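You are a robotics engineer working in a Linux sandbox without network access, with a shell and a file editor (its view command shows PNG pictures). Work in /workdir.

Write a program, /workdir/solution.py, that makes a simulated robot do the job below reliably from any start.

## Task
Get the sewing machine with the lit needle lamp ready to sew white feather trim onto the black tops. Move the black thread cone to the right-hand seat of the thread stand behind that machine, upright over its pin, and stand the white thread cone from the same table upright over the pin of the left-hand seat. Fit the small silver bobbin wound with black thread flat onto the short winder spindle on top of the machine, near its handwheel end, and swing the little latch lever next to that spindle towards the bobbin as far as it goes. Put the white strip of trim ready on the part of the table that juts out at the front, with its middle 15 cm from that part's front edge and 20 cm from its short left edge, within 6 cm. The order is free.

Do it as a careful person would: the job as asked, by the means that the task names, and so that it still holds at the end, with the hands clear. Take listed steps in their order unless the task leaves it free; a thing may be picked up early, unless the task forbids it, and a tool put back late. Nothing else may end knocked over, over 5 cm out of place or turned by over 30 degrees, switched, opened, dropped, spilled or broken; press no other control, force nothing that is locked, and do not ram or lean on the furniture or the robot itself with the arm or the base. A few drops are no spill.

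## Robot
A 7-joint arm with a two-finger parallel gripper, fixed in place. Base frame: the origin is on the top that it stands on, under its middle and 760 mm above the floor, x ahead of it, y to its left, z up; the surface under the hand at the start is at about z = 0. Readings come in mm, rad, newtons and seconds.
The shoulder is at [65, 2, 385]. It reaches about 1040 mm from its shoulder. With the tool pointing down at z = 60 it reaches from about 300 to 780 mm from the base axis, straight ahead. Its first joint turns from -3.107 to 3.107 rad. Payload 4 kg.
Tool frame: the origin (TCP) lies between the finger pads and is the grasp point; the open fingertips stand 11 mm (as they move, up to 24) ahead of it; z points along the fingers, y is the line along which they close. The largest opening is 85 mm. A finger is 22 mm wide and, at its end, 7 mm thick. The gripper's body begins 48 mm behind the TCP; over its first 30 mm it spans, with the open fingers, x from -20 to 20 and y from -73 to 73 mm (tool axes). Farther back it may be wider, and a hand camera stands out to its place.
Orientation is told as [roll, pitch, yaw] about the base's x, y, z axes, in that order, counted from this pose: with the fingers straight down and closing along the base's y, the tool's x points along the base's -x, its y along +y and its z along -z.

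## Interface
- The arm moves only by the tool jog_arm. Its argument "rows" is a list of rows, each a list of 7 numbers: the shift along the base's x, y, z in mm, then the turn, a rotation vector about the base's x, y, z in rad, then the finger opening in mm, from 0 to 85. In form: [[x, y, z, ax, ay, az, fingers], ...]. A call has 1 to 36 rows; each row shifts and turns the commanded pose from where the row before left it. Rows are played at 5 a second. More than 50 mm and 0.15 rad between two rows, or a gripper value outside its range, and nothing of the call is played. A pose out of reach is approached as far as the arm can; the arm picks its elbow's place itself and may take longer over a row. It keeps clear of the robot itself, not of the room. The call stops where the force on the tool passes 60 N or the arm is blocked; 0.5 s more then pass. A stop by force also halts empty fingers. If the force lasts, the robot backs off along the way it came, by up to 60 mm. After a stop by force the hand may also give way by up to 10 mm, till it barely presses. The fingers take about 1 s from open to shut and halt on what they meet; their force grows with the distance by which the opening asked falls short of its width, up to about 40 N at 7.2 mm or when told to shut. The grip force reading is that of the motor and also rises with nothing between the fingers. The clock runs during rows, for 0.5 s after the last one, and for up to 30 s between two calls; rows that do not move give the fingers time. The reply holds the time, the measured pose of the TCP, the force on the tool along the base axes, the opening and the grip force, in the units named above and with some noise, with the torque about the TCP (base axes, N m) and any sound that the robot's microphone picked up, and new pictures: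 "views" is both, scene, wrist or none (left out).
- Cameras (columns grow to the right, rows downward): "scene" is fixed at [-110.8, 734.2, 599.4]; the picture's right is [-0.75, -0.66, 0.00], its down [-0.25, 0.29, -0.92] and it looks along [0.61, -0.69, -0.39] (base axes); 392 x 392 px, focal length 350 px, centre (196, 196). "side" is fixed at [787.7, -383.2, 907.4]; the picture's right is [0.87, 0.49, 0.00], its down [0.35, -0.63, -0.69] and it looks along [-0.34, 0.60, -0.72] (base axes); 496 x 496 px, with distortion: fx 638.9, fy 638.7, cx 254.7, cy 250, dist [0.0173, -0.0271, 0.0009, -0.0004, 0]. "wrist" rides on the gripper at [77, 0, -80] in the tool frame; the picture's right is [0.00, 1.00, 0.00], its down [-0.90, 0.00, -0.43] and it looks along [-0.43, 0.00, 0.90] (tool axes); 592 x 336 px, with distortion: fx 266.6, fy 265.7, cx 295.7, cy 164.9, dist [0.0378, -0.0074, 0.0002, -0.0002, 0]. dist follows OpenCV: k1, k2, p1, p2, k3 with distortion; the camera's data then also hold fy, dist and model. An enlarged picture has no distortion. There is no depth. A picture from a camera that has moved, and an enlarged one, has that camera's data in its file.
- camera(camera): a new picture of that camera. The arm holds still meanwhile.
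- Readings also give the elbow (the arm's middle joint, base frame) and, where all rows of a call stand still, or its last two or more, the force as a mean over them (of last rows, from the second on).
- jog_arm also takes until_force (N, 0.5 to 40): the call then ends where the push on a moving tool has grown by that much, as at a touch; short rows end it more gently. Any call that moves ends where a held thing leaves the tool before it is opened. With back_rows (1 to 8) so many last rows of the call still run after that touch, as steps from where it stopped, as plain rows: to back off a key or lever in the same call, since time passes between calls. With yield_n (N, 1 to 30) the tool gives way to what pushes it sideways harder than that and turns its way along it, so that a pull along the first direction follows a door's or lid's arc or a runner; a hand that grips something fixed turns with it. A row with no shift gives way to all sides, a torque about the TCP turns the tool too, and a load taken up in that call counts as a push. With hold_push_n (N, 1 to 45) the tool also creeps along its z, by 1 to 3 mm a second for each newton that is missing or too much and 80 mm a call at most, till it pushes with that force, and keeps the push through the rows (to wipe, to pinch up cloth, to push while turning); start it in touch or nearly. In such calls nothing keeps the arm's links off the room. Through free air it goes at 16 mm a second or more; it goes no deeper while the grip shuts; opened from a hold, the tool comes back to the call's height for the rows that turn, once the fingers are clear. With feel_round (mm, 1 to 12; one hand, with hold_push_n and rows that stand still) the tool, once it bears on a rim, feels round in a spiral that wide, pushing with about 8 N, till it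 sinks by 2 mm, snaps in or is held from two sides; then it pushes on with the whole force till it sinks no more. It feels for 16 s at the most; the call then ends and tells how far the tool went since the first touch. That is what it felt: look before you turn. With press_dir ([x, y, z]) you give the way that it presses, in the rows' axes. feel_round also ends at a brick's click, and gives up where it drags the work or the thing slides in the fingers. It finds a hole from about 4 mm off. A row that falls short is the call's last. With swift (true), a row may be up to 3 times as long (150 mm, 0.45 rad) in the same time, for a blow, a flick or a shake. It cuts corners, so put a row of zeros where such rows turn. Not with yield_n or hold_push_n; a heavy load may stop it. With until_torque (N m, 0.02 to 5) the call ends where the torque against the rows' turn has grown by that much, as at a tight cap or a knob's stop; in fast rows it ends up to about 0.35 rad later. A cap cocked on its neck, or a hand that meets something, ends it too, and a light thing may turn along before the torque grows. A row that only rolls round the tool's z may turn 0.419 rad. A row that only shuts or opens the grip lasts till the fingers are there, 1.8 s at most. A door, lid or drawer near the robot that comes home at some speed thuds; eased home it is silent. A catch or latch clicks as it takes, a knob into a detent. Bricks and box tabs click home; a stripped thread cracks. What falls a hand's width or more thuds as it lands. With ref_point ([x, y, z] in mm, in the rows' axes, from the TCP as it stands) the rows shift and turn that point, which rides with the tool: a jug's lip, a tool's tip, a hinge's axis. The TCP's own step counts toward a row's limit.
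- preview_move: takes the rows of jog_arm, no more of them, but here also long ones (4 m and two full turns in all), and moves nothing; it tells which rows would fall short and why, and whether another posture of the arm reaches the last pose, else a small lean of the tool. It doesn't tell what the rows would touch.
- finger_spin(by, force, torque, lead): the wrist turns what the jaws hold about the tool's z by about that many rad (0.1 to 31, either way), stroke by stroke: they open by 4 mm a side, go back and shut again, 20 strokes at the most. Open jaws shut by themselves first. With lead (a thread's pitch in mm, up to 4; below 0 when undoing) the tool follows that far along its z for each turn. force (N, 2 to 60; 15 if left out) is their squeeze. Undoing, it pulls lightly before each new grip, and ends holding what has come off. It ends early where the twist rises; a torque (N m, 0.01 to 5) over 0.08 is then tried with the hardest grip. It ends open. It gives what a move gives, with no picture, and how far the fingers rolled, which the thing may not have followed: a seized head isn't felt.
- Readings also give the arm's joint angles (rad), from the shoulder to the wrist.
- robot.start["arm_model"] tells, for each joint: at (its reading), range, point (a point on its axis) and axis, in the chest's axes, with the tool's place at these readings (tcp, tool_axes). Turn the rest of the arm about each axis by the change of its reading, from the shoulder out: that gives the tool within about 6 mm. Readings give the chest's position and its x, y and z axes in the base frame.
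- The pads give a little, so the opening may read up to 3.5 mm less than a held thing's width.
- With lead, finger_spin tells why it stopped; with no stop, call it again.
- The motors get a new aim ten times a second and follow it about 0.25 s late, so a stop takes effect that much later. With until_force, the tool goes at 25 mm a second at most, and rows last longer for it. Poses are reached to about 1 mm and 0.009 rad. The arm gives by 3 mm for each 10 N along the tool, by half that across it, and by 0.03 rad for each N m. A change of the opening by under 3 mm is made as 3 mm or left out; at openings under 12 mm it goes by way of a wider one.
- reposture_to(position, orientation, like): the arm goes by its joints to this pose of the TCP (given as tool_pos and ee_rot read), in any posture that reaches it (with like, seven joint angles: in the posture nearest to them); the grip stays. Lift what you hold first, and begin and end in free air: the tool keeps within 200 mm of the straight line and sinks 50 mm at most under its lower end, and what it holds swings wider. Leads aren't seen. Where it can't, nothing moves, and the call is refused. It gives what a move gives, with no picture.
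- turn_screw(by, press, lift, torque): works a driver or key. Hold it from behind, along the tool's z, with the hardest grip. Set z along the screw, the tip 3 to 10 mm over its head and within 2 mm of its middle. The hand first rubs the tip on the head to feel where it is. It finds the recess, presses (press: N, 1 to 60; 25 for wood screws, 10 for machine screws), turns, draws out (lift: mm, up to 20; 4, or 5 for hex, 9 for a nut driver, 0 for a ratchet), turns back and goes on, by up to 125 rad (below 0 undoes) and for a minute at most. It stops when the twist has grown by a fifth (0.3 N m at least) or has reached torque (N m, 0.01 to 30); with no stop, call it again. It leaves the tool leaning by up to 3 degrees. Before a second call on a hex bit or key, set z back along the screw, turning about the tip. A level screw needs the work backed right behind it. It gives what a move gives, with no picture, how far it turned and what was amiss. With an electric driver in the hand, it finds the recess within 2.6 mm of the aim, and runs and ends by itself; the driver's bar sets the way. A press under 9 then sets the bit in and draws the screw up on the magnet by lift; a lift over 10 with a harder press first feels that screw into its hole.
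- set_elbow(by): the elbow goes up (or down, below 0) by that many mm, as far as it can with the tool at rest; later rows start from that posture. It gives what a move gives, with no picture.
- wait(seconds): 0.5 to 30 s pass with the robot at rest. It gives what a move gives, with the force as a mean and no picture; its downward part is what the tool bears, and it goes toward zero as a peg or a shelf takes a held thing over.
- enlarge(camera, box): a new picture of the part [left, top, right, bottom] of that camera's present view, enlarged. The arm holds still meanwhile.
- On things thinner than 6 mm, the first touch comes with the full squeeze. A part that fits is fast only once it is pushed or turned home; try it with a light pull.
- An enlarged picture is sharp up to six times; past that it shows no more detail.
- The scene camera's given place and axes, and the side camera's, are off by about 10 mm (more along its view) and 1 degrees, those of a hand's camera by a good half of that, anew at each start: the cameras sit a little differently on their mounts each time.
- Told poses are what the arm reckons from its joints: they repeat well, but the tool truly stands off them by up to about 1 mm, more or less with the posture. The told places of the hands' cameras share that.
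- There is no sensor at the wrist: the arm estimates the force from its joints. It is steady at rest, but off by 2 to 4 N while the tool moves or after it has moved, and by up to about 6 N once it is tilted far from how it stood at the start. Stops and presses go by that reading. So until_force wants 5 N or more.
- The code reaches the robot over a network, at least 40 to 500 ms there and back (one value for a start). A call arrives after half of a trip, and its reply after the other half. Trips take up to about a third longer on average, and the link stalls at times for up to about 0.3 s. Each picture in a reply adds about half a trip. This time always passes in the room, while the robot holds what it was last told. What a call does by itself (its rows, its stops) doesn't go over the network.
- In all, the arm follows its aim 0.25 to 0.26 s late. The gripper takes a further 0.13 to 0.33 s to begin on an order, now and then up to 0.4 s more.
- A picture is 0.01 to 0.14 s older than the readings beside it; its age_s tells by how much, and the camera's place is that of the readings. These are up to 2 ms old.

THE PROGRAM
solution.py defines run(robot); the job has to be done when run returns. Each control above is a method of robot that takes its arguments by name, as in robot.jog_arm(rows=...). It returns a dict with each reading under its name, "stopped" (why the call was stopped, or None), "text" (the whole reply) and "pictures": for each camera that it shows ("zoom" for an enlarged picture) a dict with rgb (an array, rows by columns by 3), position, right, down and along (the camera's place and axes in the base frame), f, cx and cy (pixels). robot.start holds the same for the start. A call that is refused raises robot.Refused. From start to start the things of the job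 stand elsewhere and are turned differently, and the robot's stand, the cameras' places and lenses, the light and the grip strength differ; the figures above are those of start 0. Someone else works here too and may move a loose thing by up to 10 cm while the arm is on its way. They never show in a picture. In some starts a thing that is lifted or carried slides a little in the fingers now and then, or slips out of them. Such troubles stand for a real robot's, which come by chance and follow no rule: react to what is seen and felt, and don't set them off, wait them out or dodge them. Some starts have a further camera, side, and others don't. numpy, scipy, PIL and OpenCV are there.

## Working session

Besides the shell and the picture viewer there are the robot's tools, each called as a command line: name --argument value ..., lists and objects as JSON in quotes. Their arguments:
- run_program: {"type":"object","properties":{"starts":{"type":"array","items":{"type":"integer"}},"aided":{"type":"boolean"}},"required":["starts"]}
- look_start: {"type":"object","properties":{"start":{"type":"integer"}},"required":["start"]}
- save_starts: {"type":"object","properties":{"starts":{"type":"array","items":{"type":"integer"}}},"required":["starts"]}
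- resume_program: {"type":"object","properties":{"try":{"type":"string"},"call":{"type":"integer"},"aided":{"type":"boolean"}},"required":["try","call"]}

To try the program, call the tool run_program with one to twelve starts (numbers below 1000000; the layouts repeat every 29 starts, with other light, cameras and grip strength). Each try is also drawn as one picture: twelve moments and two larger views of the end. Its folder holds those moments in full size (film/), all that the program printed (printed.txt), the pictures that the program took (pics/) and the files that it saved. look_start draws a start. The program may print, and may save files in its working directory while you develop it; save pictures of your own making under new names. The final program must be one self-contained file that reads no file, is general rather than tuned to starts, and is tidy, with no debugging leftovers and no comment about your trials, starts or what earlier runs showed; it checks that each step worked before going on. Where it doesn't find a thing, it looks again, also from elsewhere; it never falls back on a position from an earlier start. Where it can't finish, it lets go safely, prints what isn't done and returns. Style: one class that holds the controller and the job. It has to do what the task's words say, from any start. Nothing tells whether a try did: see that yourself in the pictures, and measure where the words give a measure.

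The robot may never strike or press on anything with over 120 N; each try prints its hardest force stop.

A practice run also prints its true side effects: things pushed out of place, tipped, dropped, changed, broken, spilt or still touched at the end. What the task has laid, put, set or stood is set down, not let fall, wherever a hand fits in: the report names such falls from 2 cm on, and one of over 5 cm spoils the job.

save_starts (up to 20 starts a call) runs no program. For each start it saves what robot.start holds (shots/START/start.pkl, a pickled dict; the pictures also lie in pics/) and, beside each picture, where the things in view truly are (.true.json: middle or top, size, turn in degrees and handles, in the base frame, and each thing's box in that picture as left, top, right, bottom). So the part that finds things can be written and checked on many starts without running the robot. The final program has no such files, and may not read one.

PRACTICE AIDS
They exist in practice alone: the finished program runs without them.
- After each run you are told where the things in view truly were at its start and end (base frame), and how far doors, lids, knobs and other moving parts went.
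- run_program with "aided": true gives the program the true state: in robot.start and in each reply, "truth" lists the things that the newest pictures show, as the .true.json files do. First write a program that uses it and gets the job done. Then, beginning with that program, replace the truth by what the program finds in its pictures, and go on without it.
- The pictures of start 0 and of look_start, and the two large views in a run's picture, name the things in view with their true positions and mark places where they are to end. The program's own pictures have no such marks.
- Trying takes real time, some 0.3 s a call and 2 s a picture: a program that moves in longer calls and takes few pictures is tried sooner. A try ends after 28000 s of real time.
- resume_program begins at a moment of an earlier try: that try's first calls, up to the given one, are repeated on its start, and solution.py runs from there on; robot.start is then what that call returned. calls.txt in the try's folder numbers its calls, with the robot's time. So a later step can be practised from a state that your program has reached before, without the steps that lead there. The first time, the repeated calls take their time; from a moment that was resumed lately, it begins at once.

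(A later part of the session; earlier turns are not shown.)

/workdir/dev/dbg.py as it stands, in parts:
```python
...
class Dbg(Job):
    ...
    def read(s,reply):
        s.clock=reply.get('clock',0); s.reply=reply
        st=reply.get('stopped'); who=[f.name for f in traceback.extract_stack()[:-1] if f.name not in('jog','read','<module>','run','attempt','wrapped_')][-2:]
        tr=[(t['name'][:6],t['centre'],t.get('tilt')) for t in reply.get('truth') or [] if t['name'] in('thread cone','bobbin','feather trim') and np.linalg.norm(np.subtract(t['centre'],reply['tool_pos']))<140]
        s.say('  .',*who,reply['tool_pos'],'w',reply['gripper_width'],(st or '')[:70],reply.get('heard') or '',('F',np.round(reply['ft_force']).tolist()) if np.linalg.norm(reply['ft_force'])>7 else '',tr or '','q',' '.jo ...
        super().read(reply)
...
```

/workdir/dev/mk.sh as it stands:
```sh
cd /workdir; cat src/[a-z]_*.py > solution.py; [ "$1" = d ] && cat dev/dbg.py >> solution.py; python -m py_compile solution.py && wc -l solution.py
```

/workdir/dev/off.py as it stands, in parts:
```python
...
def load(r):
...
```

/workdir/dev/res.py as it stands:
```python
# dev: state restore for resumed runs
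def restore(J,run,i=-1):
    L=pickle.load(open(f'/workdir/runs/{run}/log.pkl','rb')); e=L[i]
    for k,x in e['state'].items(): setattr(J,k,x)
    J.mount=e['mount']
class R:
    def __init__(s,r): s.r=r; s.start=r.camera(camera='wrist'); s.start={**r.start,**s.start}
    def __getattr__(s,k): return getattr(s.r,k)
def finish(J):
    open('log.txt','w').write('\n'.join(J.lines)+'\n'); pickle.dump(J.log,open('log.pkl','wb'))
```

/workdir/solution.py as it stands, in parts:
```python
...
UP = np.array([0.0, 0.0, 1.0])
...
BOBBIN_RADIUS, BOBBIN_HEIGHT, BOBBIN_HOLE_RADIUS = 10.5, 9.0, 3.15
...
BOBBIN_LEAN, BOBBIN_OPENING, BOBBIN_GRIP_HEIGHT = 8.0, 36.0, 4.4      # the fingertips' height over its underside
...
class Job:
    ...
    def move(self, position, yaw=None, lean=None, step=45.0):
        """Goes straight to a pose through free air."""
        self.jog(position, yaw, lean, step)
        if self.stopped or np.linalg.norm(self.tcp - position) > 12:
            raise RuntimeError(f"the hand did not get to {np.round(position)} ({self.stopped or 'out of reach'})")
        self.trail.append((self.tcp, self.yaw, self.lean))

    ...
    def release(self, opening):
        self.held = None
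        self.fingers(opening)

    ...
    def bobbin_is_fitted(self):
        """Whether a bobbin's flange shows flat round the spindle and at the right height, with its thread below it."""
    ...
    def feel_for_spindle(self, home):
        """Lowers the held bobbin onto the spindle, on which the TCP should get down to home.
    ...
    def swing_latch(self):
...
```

```bash
cd /workdir; for s in 101 106; do grep -n -E "feel_for_spindle|fit_bobbin|bobbin_in_hand|swing_latch|release" runs/047_start$s/log.txt | cut -c1-200 | sed 's/ q .*//' | tail -42; echo; done
```

```text
67:  75.6   . release fingers [584.1, -66.6, 336.4] w 78.5    [('thread', [584.0, -67.0, 318.0], 0)]
118: 142.1   . release fingers [726.5, 32.6, 336.7] w 78.1    [('thread', [728.0, 30.0, 318.0], 0)]
162: 170.4 PIC 42 bobbin_in_hand
164: 170.4 = bobbin_in_hand [0.62, 0.62, 27.03]
166: 175.5   . fit_bobbin move [423.2, 309.4, 296.4] w 20.3    [('bobbin', [425.0, 307.0, 273.0], 0)]
167: 178.2   . fit_bobbin move [645.6, 273.9, 282.9] w 19.9    [('bobbin', [647.0, 272.0, 260.0], 0)]
168: 178.2 PIC 43 bobbin_in_hand
170: 178.2 = bobbin_in_hand [0.64, 0.37, 26.81]
171: 179.5   . fit_bobbin feel_for_spindle [646.0, 275.2, 270.2] w 19.9    [('bobbin', [647.0, 273.0, 247.0], 0)]
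172: 181.6   . feel_for_spindle touch [646.1, 275.4, 264.5] w 19.6 stopped in row 7: the force on the tool changed by as much as was aske   [('bobbin', [648.0, 273.0, 242.0], 0)]
173: 182.5   . fit_bobbin feel_for_spindle [645.8, 274.9, 272.3] w 19.6    [('bobbin', [647.0, 273.0, 249.0], 1)]
174: 183.4   . fit_bobbin feel_for_spindle [645.1, 275.9, 268.8] w 19.6    [('bobbin', [647.0, 273.0, 246.0], 1)]
175: 185.5   . feel_for_spindle touch [644.9, 275.0, 264.6] w 19.6 stopped in row 7: the force on the tool changed by as much as was aske   [('bobbin', [646.0, 273.0, 242.0], 1)]
176: 186.6   . fit_bobbin feel_for_spindle [645.4, 275.1, 271.7] w 19.6    [('bobbin', [647.0, 273.0, 249.0], 1)]
177: 187.5   . fit_bobbin feel_for_spindle [645.1, 275.1, 269.1] w 19.6    [('bobbin', [646.0, 273.0, 246.0], 0)]
178: 189.8   . feel_for_spindle touch [645.8, 275.1, 264.7] w 19.6 stopped in row 8: the force on the tool changed by as much as was aske   [('bobbin', [647.0, 273.0, 242.0], 0)]
179: 190.7   . fit_bobbin feel_for_spindle [645.2, 274.6, 272.4] w 19.6    [('bobbin', [647.0, 272.0, 250.0], 1)]
180: 191.6   . fit_bobbin feel_for_spindle [644.5, 275.6, 269.1] w 19.6    [('bobbin', [646.0, 273.0, 246.0], 0)]
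181: 193.8   . feel_for_spindle touch [645.3, 276.1, 264.6] w 19.6 stopped in row 7: the force on the tool changed by as much as was aske   [('bobbin', [647.0, 274.0, 242.0], 0)]
182: 194.7   . fit_bobbin feel_for_spindle [645.2, 275.9, 272.8] w 19.6    [('bobbin', [646.0, 274.0, 250.0], 0)]
183: 195.6   . fit_bobbin feel_for_spindle [645.1, 273.7, 268.4] w 19.6    [('bobbin', [646.0, 272.0, 245.0], 0)]
184: 199.4   . feel_for_spindle touch [645.4, 274.1, 253.4] w 19.6 stopped in row 15: the force on the tool changed by as much as was ask   [('bobbin', [647.0, 272.0, 231.0], 0)]
185: 200.9   . release fingers [645.5, 274.5, 253.5] w 28.3    [('bobbin', [647.0, 272.0, 231.0], 0)]
186: 202.0   . fit_bobbin move [645.0, 273.6, 304.0] w 28.3    [('bobbin', [647.0, 272.0, 231.0], 0)]
195: 213.4   . swing_latch fingers [588.4, 269.5, 333.0] w 0.0    [('bobbin', [647.0, 272.0, 231.0], 0)]
196: 216.1   . swing_latch travel [450.2, 260.9, 389.8] w 0.0    
197: 218.8   . swing_latch travel [603.6, 244.3, 340.2] w 0.0    [('bobbin', [647.0, 272.0, 231.0], 0)]
199: 223.7   . swing_latch touch [601.7, 244.8, 253.3] w 0.0    [('bobbin', [647.0, 272.0, 231.0], 0)]
200: 228.2   . swing_latch touch [616.1, 255.9, 254.3] w 0.0 stopped in row 19: the force on the tool changed by as much as was ask click  [('bobbin', [647.0, 272.0, 231.0], 0)]
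201: 229.1   . _run_code swing_latch [603.1, 245.6, 253.4] w 0.0    [('bobbin', [647.0, 272.0, 231.0], 0)]
202: 230.2   . swing_latch move [602.8, 243.5, 304.1] w 0.0    [('bobbin', [647.0, 272.0, 231.0], 0)]

81: 103.1   . release fingers [581.7, -68.7, 341.9] w 78.0    [('thread', [583.0, -69.0, 318.0], 0)]
132: 173.8   . release fingers [725.7, 29.9, 336.6] w 78.0    [('thread', [725.0, 31.0, 318.0], 0)]
176: 203.6 PIC 45 bobbin_in_hand
178: 203.6 = bobbin_in_hand [0.58, 0.21, 28.78]
180: 208.7   . fit_bobbin move [423.0, 307.9, 297.7] w 20.5    [('bobbin', [423.0, 308.0, 274.0], 0)]
181: 211.5   . fit_bobbin move [645.2, 273.4, 286.4] w 20.5    [('bobbin', [646.0, 274.0, 262.0], 0)]
182: 211.5 PIC 46 bobbin_in_hand
184: 211.5 = bobbin_in_hand [0.58, 0.21, 28.78]
185: 213.1   . fit_bobbin feel_for_spindle [644.3, 272.1, 270.9] w 20.5    [('bobbin', [645.0, 272.0, 247.0], 0)]
186: 215.8   . feel_for_spindle touch [645.2, 272.7, 265.4] w 20.5 stopped in row 9: the force on the tool changed by as much as was aske   [('bobbin', [646.0, 273.0, 242.0], 1)]
187: 216.8   . fit_bobbin feel_for_spindle [644.6, 272.5, 273.8] w 20.5    [('bobbin', [645.0, 273.0, 250.0], 1)]
188: 217.9   . fit_bobbin feel_for_spindle [646.4, 271.8, 271.2] w 20.5    [('bobbin', [647.0, 272.0, 247.0], 1)]
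189: 222.0   . feel_for_spindle touch [646.7, 272.0, 254.4] w 20.5 stopped in row 15: the force on the tool changed by as much as was ask   [('bobbin', [647.0, 272.0, 231.0], 0)]
190: 223.4   . release fingers [646.7, 272.1, 254.3] w 28.1    [('bobbin', [647.0, 272.0, 231.0], 0)]
191: 224.6   . fit_bobbin move [646.1, 271.7, 304.4] w 28.1    [('bobbin', [647.0, 272.0, 231.0], 0)]
200: 236.6   . swing_latch fingers [587.5, 268.2, 333.4] w 0.0    [('bobbin', [647.0, 272.0, 231.0], 0)]
201: 239.4   . swing_latch travel [450.1, 260.7, 390.8] w 0.0    
202: 242.3   . swing_latch travel [602.2, 242.3, 339.5] w 0.0    [('bobbin', [647.0, 272.0, 231.0], 0)]
204: 247.3   . swing_latch touch [602.2, 243.1, 254.7] w 0.0    [('bobbin', [647.0, 272.0, 231.0], 0)]
205: 251.8   . swing_latch touch [615.9, 253.6, 255.6] w 0.0 stopped in row 18: the force on the tool changed by as much as was ask click  [('bobbin', [647.0, 272.0, 231.0], 0)]
206: 252.8   . _run_code swing_latch [602.2, 242.7, 254.3] w 0.0    [('bobbin', [647.0, 272.0, 231.0], 0)]
207: 254.1   . swing_latch move [602.1, 244.0, 305.7] w 0.0    [('bobbin', [647.0, 272.0, 231.0], 0)]
```

```bash
cd /workdir; python - <<'EOF'
import json,glob
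for f in sorted(glob.glob('shots/14/*.true.json')+glob.glob('shots/14/pics/*.true.json'))[:3]:
    d=json.load(open(f))
    for t in (d if isinstance(d,list) else d.get('things',d)):
        if 'spindle' in str(t.get('name')): print(f,t)
EOF
grep -n "" runs/047_start101/calls.txt | sed -n '118,150p' | cut -c1-160; ls runs/047_start101
```

```text
shots/14/pics/000_scene.true.json {'name': 'winder spindle', 'top': [647.0, 272.0, 226.0], 'size': [24.0, 24.0], 'yaw': -135.0}
shots/14/pics/000_side.true.json {'name': 'winder spindle', 'top': [647.0, 272.0, 226.0], 'size': [24.0, 24.0], 'yaw': -135.0}
shots/14/pics/000_wrist.true.json {'name': 'winder spindle', 'top': [647.0, 272.0, 226.0], 'size': [24.0, 24.0], 'yaw': -135.0}
118:118 170.7 s enlarge
119:119 172.8 s jog_arm
120:120 175.5 s jog_arm
121:121 178.2 s jog_arm
122:122 178.4 s enlarge
123:123 179.5 s jog_arm
124:124 181.6 s jog_arm
125:125 182.5 s jog_arm
126:126 183.4 s jog_arm
127:127 185.5 s jog_arm
128:128 186.6 s jog_arm
129:129 187.5 s jog_arm
130:130 189.8 s jog_arm
131:131 190.7 s jog_arm
132:132 191.6 s jog_arm
133:133 193.8 s jog_arm
134:134 194.7 s jog_arm
135:135 195.6 s jog_arm
136:136 199.4 s jog_arm
137:137 200.9 s jog_arm
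138:138 202.0 s jog_arm
139:139 202.9 s jog_arm
140:140 203.2 s enlarge
141:141 204.9 s jog_arm
142:142 207.6 s jog_arm
143:143 210.3 s jog_arm
144:144 210.6 s enlarge
145:145 213.4 s jog_arm
146:146 216.1 s jog_arm
147:147 218.8 s jog_arm
148:148 219.7 s jog_arm
149:149 223.7 s jog_arm
150:150 228.2 s jog_arm
calls.txt
film
film.png
log.pkl
log.txt
pics
printed.txt
solution.py
```

```bash
cd /workdir; cat > dev/x7.py <<'EOF'
def run(robot):
    J=Dbg(R(robot)); run=open('/workdir/dev/which.txt').read().strip(); restore(J,run)
    J.opening=0.0; J.held=J.width; J.yaw,J.lean=J.facing,BOBBIN_LEAN
    old=J.read
    def rd(reply):
        old(reply); print(J.lines[-1][:70],np.round(reply['ft_force']),[t for t in reply['truth'] if t['name']=='bobbin'][0].get('yaw'),[{k:v for k,v in t.items() if k not in('name','box','size','boxes')} for t in reply['truth'] if 'spindle' in t['name']][-1])
    J.read=rd
    try:
        J.feel_for_spindle(J.winder - J.axes @ np.array([0.64,0.37,26.81]))
        J.release(2 * BOBBIN_RADIUS + 7)
        J.move(J.tcp + UP * 50)
        print(J.bobbin_is_fitted())
        print(J.swing_latch())
    finally: finish(J)
EOF
echo 047_start101 > dev/which.txt; cat src/[a-z]_*.py dev/dbg.py dev/res.py dev/x7.py > solution.py
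```

```text
(no output)
```

resume_program --try "047_start101" --call 122 --aided true

```text
start 101: the program ran to its end; ended at 222 s after 23 calls; force stops 0; side effects: none; picture: runs/048_start101/film.png
truly, at the start (base frame, mm): thread cone middle [725.0, 32.0, 318.0], turned -135.0 degrees; thread stand second seat top [583.0, -67.0, 260.0], turned -135.0 degrees; thread cone middle [365.0, 288.0, 58.0], turned 7.0 degrees; thread stand first seat top [725.0, 32.0, 260.0], turned -135.0 degrees; bobbin middle [387.0, 429.0, 5.0], turned 101.0 degrees; winder spindle top [647.0, 272.0, 226.0], turned -135.0 degrees; bobbin winder latch middle [629.0, 248.0, 233.0], turned to 0.0 degrees (shut 0.0, open 26.0); feather trim middle [212.0, 141.0, 1.0], its own corners [[114.0, 222.0, 1.0], [296.0, 46.0, 2.0], [315.0, 70.0, 1.0], [137.0, 241.0, 1.0]], 100% lying open; sewing table front strip top [134.0, 120.0, 0.0], turned -135.0 degrees; power switch middle [561.0, 277.0, 176.0], turned to 14.0 degrees (shut -14.0, open 14.0); needle lamp button middle [585.0, 300.0, 176.0], slid to -0.0 (shut 0.0, open 3.0); winder spindle middle [647.0, 272.0, 225.0], turned to 0.0 degrees (shut 0.0, open 360.0); sew button middle [606.0, 321.0, 176.0], slid to -0.0 (shut 0.0, open 3.0); handwheel middle [547.0, 172.0, 150.0], turned to 0.0 degrees (shut 0.0, open 360.0); stitch length dial middle [582.0, 295.0, 98.0], turned to 0.0 degrees (shut -90.0, open 90.0)
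truly, at the end (base frame, mm): thread cone middle [584.0, -67.0, 318.0], turned -134.0 degrees; thread stand second seat top [583.0, -67.0, 260.0], turned -135.0 degrees; thread cone middle [728.0, 30.0, 318.0], turned 10.0 degrees; thread stand first seat top [725.0, 32.0, 260.0], turned -135.0 degrees; bobbin middle [648.0, 272.0, 231.0], turned 110.0 degrees; winder spindle top [647.0, 272.0, 226.0], turned -135.0 degrees; bobbin winder latch middle [635.0, 251.0, 233.0], turned to 26.0 degrees (shut 0.0, open 26.0); feather trim middle [212.0, 141.0, 1.0], its own corners [[114.0, 222.0, 1.0], [296.0, 46.0, 2.0], [315.0, 70.0, 1.0], [137.0, 241.0, 1.0]], 100% lying open; sewing table front strip top [134.0, 120.0, 0.0], turned -135.0 degrees; winder spindle middle [647.0, 272.0, 225.0], turned to -0.9 degrees (shut 0.0, open 360.0); power switch middle [561.0, 277.0, 176.0], turned to 14.0 degrees (shut -14.0, open 14.0); sew button middle [606.0, 321.0, 176.0], slid to -0.0 (shut 0.0, open 3.0); handwheel middle [547.0, 172.0, 150.0], turned to 0.0 degrees (shut 0.0, open 360.0); stitch length dial middle [582.0, 295.0, 98.0], turned to 0.0 degrees (shut -90.0, open 90.0); reverse lever middle [552.0, 297.0, 56.0], turned to -0.0 degrees (shut 0.0, open 24.0); feather trim middle [695.0, 411.0, 2.0], its own corners [[698.0, 464.0, 3.0], [596.0, 373.0, 1.0], [772.0, 353.0, 3.0], [772.0, 365.0, 3.0]], 100% lying open
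truly, parts that move: bobbin winder latch turns from 0 (shut) to 26 (open) degrees: 0 at the start, 0 to 26 on the way, 26 at the end; power switch turns from -14 (shut) to 14 (open) degrees: 14 at the start, 14 to 14 on the way, 14 at the end; needle lamp button slides from 0 (shut) to 3 (open) mm: -0 at the start, -0 to -0 on the way, -0 at the end; winder spindle turns from 0 (shut) to 360 (open) degrees: 0 at the start, -0.9 to 0 on the way, -0.9 at the end; sew button slides from 0 (shut) to 3 (open) mm: -0 at the start, -0 to -0 on the way, -0 at the end; handwheel turns from 0 (shut) to 360 (open) degrees: 0 at the start, 0 to 0 on the way, 0 at the end; stitch length dial turns from -90 (shut) to 90 (open) degrees: 0 at the start, 0 to 0 on the way, 0 at the end; pre-tension knob turns from 0 (shut) to 180 (open) degrees: 90 at the start, 90 to 90 on the way, 90 at the end
xis': [0.0, 0.0, 1.0], 'pivot': [647.0, 272.0, 225.0], 'now': -0.9, 'shut_open': [0.0, 360.0]}
 200.0   . travel rd [449.7, 259.5, 390.7] w 0.0     q 1.3 0.6 1.2 1.4 [ 2. -1. -1.] 110.0 {'centre': [647.0, 272.0, 225.0], 'moves': 'turns', 'axis': [0.0, 0.0, 1.0], 'pivot': [647.0, 272.0, 225.0], 'now': -0.9, 'shut_open': [0.0, 360.0]}
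 202.9   . travel rd [603.0, 244.3, 338.9] w 0.0    [('bobbin', [648.0 [-1.  0. -0.] 110.0 {'centre': [647.0, 272.0, 225.0], 'moves': 'turns', 'axis': [0.0, 0.0, 1.0], 'pivot': [647.0, 272.0, 225.0], 'now': -0.9, 'shut_open': [0.0, 360.0]}
 204.0   . move rd [603.4, 244.7, 299.2] w 0.0    [('bobbin', [648.0,  [-0. -0.  0.] 110.0 {'centre': [647.0, 272.0, 225.0], 'moves': 'turns', 'axis': [0.0, 0.0, 1.0], 'pivot': [647.0, 272.0, 225.0], 'now': -0.9, 'shut_open': [0.0, 360.0]}
 207.9   . touch rd [603.6, 245.2, 254.6] w 0.0    [('bobbin', [648.0, [-2. -1.  1.] 110.0 {'centre': [647.0, 272.0, 225.0], 'moves': 'turns', 'axis': [0.0, 0.0, 1.0], 'pivot': [647.0, 272.0, 225.0], 'now': -0.9, 'shut_open': [0.0, 360.0]}
 212.1   . touch rd [616.7, 254.4, 254.8] w 0.0 stopped in row 17: the [-5. -3.  3.] 110.0 {'centre': [647.0, 272.0, 225.0], 'moves': 'turns', 'axis': [0.0, 0.0, 1.0], 'pivot': [647.0, 272.0, 225.0], 'now': -0.9, 'shut_open': [0.0, 360.0]}
 213.0   . swing_latch rd [603.2, 245.2, 253.7] w 0.0    [('bobbin', [ [ 1. -1. -0.] 110.0 {'centre': [647.0, 272.0, 225.0], 'moves': 'turns', 'axis': [0.0, 0.0, 1.0], 'pivot': [647.0, 272.0, 225.0], 'now': -0.9, 'shut_open': [0.0, 360.0]}
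 214.2   . move rd [602.9, 244.6, 305.2] w 0.0    [('bobbin', [648.0,  [ 0.  1. -1.] 110.0 {'centre': [647.0, 272.0, 225.0], 'moves': 'turns', 'axis': [0.0, 0.0, 1.0], 'pivot': [647.0, 272.0, 225.0], 'now': -0.9, 'shut_open': [0.0, 360.0]}
 215.6   . travel rd [603.6, 244.1, 339.4] w 61.9    [('bobbin', [648. [ 2. -2.  0.] 110.0 {'centre': [647.0, 272.0, 225.0], 'moves': 'turns', 'axis': [0.0, 0.0, 1.0], 'pivot': [647.0, 272.0, 225.0], 'now': -0.9, 'shut_open': [0.0, 360.0]}
 218.3   . travel rd [449.4, 260.2, 390.2] w 85.1     q 1.3 0.6 1.2 1. [-0. -0. -1.] 110.0 {'centre': [647.0, 272.0, 225.0], 'moves': 'turns', 'axis': [0.0, 0.0, 1.0], 'pivot': [647.0, 272.0, 225.0], 'now': -0.9, 'shut_open': [0.0, 360.0]}
 221.2   . move rd [588.6, 270.1, 332.8] w 85.1    [('bobbin', [648.0, [-0. -0.  0.] 110.0 {'centre': [647.0, 272.0, 225.0], 'moves': 'turns', 'axis': [0.0, 0.0, 1.0], 'pivot': [647.0, 272.0, 225.0], 'now': -0.9, 'shut_open': [0.0, 360.0]}
True
```

```bash
cd /workdir; sed -E "s/\{'centre.*'now':/now/; s/'shut_open.*//" runs/048_start101/printed.txt | cut -c1-130 | head -24; grep -h -o "winder spindle turns[^;]*" -r runs/*/printed.txt 2>/dev/null | head -3; ls runs | tail -3
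```

```text
 179.8   . feel_for_spindle rd [646.3, 275.5, 270.1] w 19.9    [('bobb [-1. -1. -1.] 106.0 now 0.0, 
 183.3   . touch rd [646.1, 274.4, 253.5] w 19.6 stopped in row 14: th [-0. -1.  2.] 110.0 now -0.7, 
 184.8   . fingers rd [646.2, 274.5, 253.5] w 28.3    [('bobbin', [648 [ 0. -1.  2.] 110.0 now -0.9, 
 185.9   . move rd [645.9, 274.2, 304.2] w 28.3    [('bobbin', [648.0, [-0.  1.  0.] 110.0 now -0.9, 
 186.8   . move rd [652.8, 268.0, 306.9] w 28.3    [('bobbin', [648.0, [-1.  2. -0.] 110.0 now -0.9, 
True
 188.7   . travel rd [652.6, 269.1, 340.9] w 85.1    [('bobbin', [648. [-0. -0. -1.] 110.0 now -0.9, 
 191.5   . travel rd [449.6, 259.2, 389.2] w 85.1     q 0.9 0.4 0.6 1. [ 0. -1. -1.] 110.0 now -0.9, 
 194.2   . move rd [587.6, 270.5, 333.0] w 85.1    [('bobbin', [648.0, [-2.  1.  1.] 110.0 now -0.9, 
 197.3   . fingers rd [587.2, 270.6, 333.1] w 0.0    [('bobbin', [648. [-2.  1.  1.] 110.0 now -0.9, 
 200.0   . travel rd [449.7, 259.5, 390.7] w 0.0     q 1.3 0.6 1.2 1.4 [ 2. -1. -1.] 110.0 now -0.9, 
 202.9   . travel rd [603.0, 244.3, 338.9] w 0.0    [('bobbin', [648.0 [-1.  0. -0.] 110.0 now -0.9, 
 204.0   . move rd [603.4, 244.7, 299.2] w 0.0    [('bobbin', [648.0,  [-0. -0.  0.] 110.0 now -0.9, 
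 207.9   . touch rd [603.6, 245.2, 254.6] w 0.0    [('bobbin', [648.0, [-2. -1.  1.] 110.0 now -0.9, 
 212.1   . touch rd [616.7, 254.4, 254.8] w 0.0 stopped in row 17: the [-5. -3.  3.] 110.0 now -0.9, 
 213.0   . swing_latch rd [603.2, 245.2, 253.7] w 0.0    [('bobbin', [ [ 1. -1. -0.] 110.0 now -0.9, 
 214.2   . move rd [602.9, 244.6, 305.2] w 0.0    [('bobbin', [648.0,  [ 0.  1. -1.] 110.0 now -0.9, 
 215.6   . travel rd [603.6, 244.1, 339.4] w 61.9    [('bobbin', [648. [ 2. -2.  0.] 110.0 now -0.9, 
 218.3   . travel rd [449.4, 260.2, 390.2] w 85.1     q 1.3 0.6 1.2 1. [-0. -0. -1.] 110.0 now -0.9, 
 221.2   . move rd [588.6, 270.1, 332.8] w 85.1    [('bobbin', [648.0, [-0. -0.  0.] 110.0 now -0.9, 
True
047_start111
047_start112
048_start101
```

```bash
cd /workdir; sh dev/mk.sh; python - <<'EOF'
import ast,re
s=open('/workdir/solution.py').read(); t=ast.parse(s)
names=[n.id for a in t.body if isinstance(a,ast.Assign) for n in ast.walk(a.targets[0]) if isinstance(n,ast.Name)]
names+=[f.name for f in ast.walk(t) if isinstance(f,ast.FunctionDef)]
print('used once only:',[n for n in names if len(re.findall(r'\b'+n+r'\b',s))<2])
attrs=set(re.findall(r'self\.(\w+)',s)); print('attrs once:',[a for a in attrs if len(re.findall(r'\b'+a+r'\b',s))<2])
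print('classes',[c.name for c in t.body if isinstance(c,ast.ClassDef)])
print('long',[i for i,l in enumerate(s.splitlines(),1) if len(l)>120])
for k in('truth','open(','pickle','imwrite','start[','print('): print(k,[i for i,l in enumerate(s.splitlines(),1) if re.search(r'(?<![\w_])'+re.escape(k),l)])
EOF
python -m pyflakes solution.py 2>&1 | head; grep -n "#" solution.py | grep -v -- "-----" | cut -c1-140; tail -8 solution.py
```

```text
1104 solution.py
used once only: ['__init__']
attrs once: []
classes ['Job']
long []
truth []
open( []
pickle []
imwrite []
start[ [99]
print( [1083, 1085, 1094, 1100]
python3.13: No module named pyflakes
17:# The robot.
24:LAST_JOINT_GAP = 12.0        # the last joint cannot bring the tool's yaw this near to the arm's own
26:ROBOT_FOOT = 135.0           # half the width of the plate that it stands on
31:TURNING_PLACE = np.array([450.0, 260.0, 390.0])      # every yaw is in reach here
33:# The things of the job.
35:CONE_TAPER = 0.2             # mm of width for each mm of height
36:TUBE_RADIUS, TUBE_HEIGHT = 14.0, 111.3      # the green tube's end, and its middle's height over the cone's foot
37:LYING_CONE_HEIGHT, LYING_CONE_TILT = 28.0, 97.0      # of its middle over the table, and from upright
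41:BOBBIN_PLAY = 0.6            # how far off the spindle's axis the bobbin still slips on
44:MACHINE_FRONT, MACHINE_END = 60.0, 200.0      # the hand keeps so far in front of the winder, or to its right
46:# How they are handled.
48:POLE_DETOUR = 100.0          # cones pass this far in front of the seats, clear of the stand's pole
49:BOBBIN_LEAN, BOBBIN_OPENING, BOBBIN_GRIP_HEIGHT = 8.0, 36.0, 4.4      # the fingertips' height over its underside
50:STEEP_LEAN = 27.0            # keeps the hand off the machine when the fingers work close in front of it
51:TRIM_OPENING, TRIM_PUSH = 50.0, 6.0      # mm and N
52:TRIM_PLACE, TRIM_TOLERANCE = (200.0, 150.0), 30.0      # from the jutting part's left edge and from its front edge
53:# Views of the winder: yaw from the arm's own, lean, distance, and angle above the lens's axis.
93:        self.held = None             # the opening with which a thing was gripped, while it is in the hand
94:        self.trail = []              # the poses that the held thing has come by
95:        self.mount = np.zeros(6)     # shift and turn of the hand camera from its told pose, in its own axes
97:        self.opening = WIDE_OPEN     # the opening asked for
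98:        self.yaw, self.lean = self.angles[0], -self.angles[1]      # the attitude asked for
102:        self.corner = self.back = self.left = None    # the jutting part's front left corner, and the table's axes
103:        self.facing = None           # the yaw that faces the table's back
104:        self.winder = None           # the middle of the winder's disc
105:        self.latch_at_rest = None    # the yaw of the latch before it is swung
106:        self.latch_force = 18.0      # N; each further push is firmer
107:        self.seats = {}              # the middle of each seat's top
                 ("the white cone", lambda: self.seat_cone("white", "left")),
                 ("the bobbin", self.fit_bobbin), ("the latch", self.swing_latch), ("the trim", self.lay_trim))
        undone = [name for name, step in steps if not self.attempt(name, step)]
        print("Not done: " + ", ".join(undone) + "." if undone else "The machine is ready.")


def run(robot):
    Job(robot).run()
```

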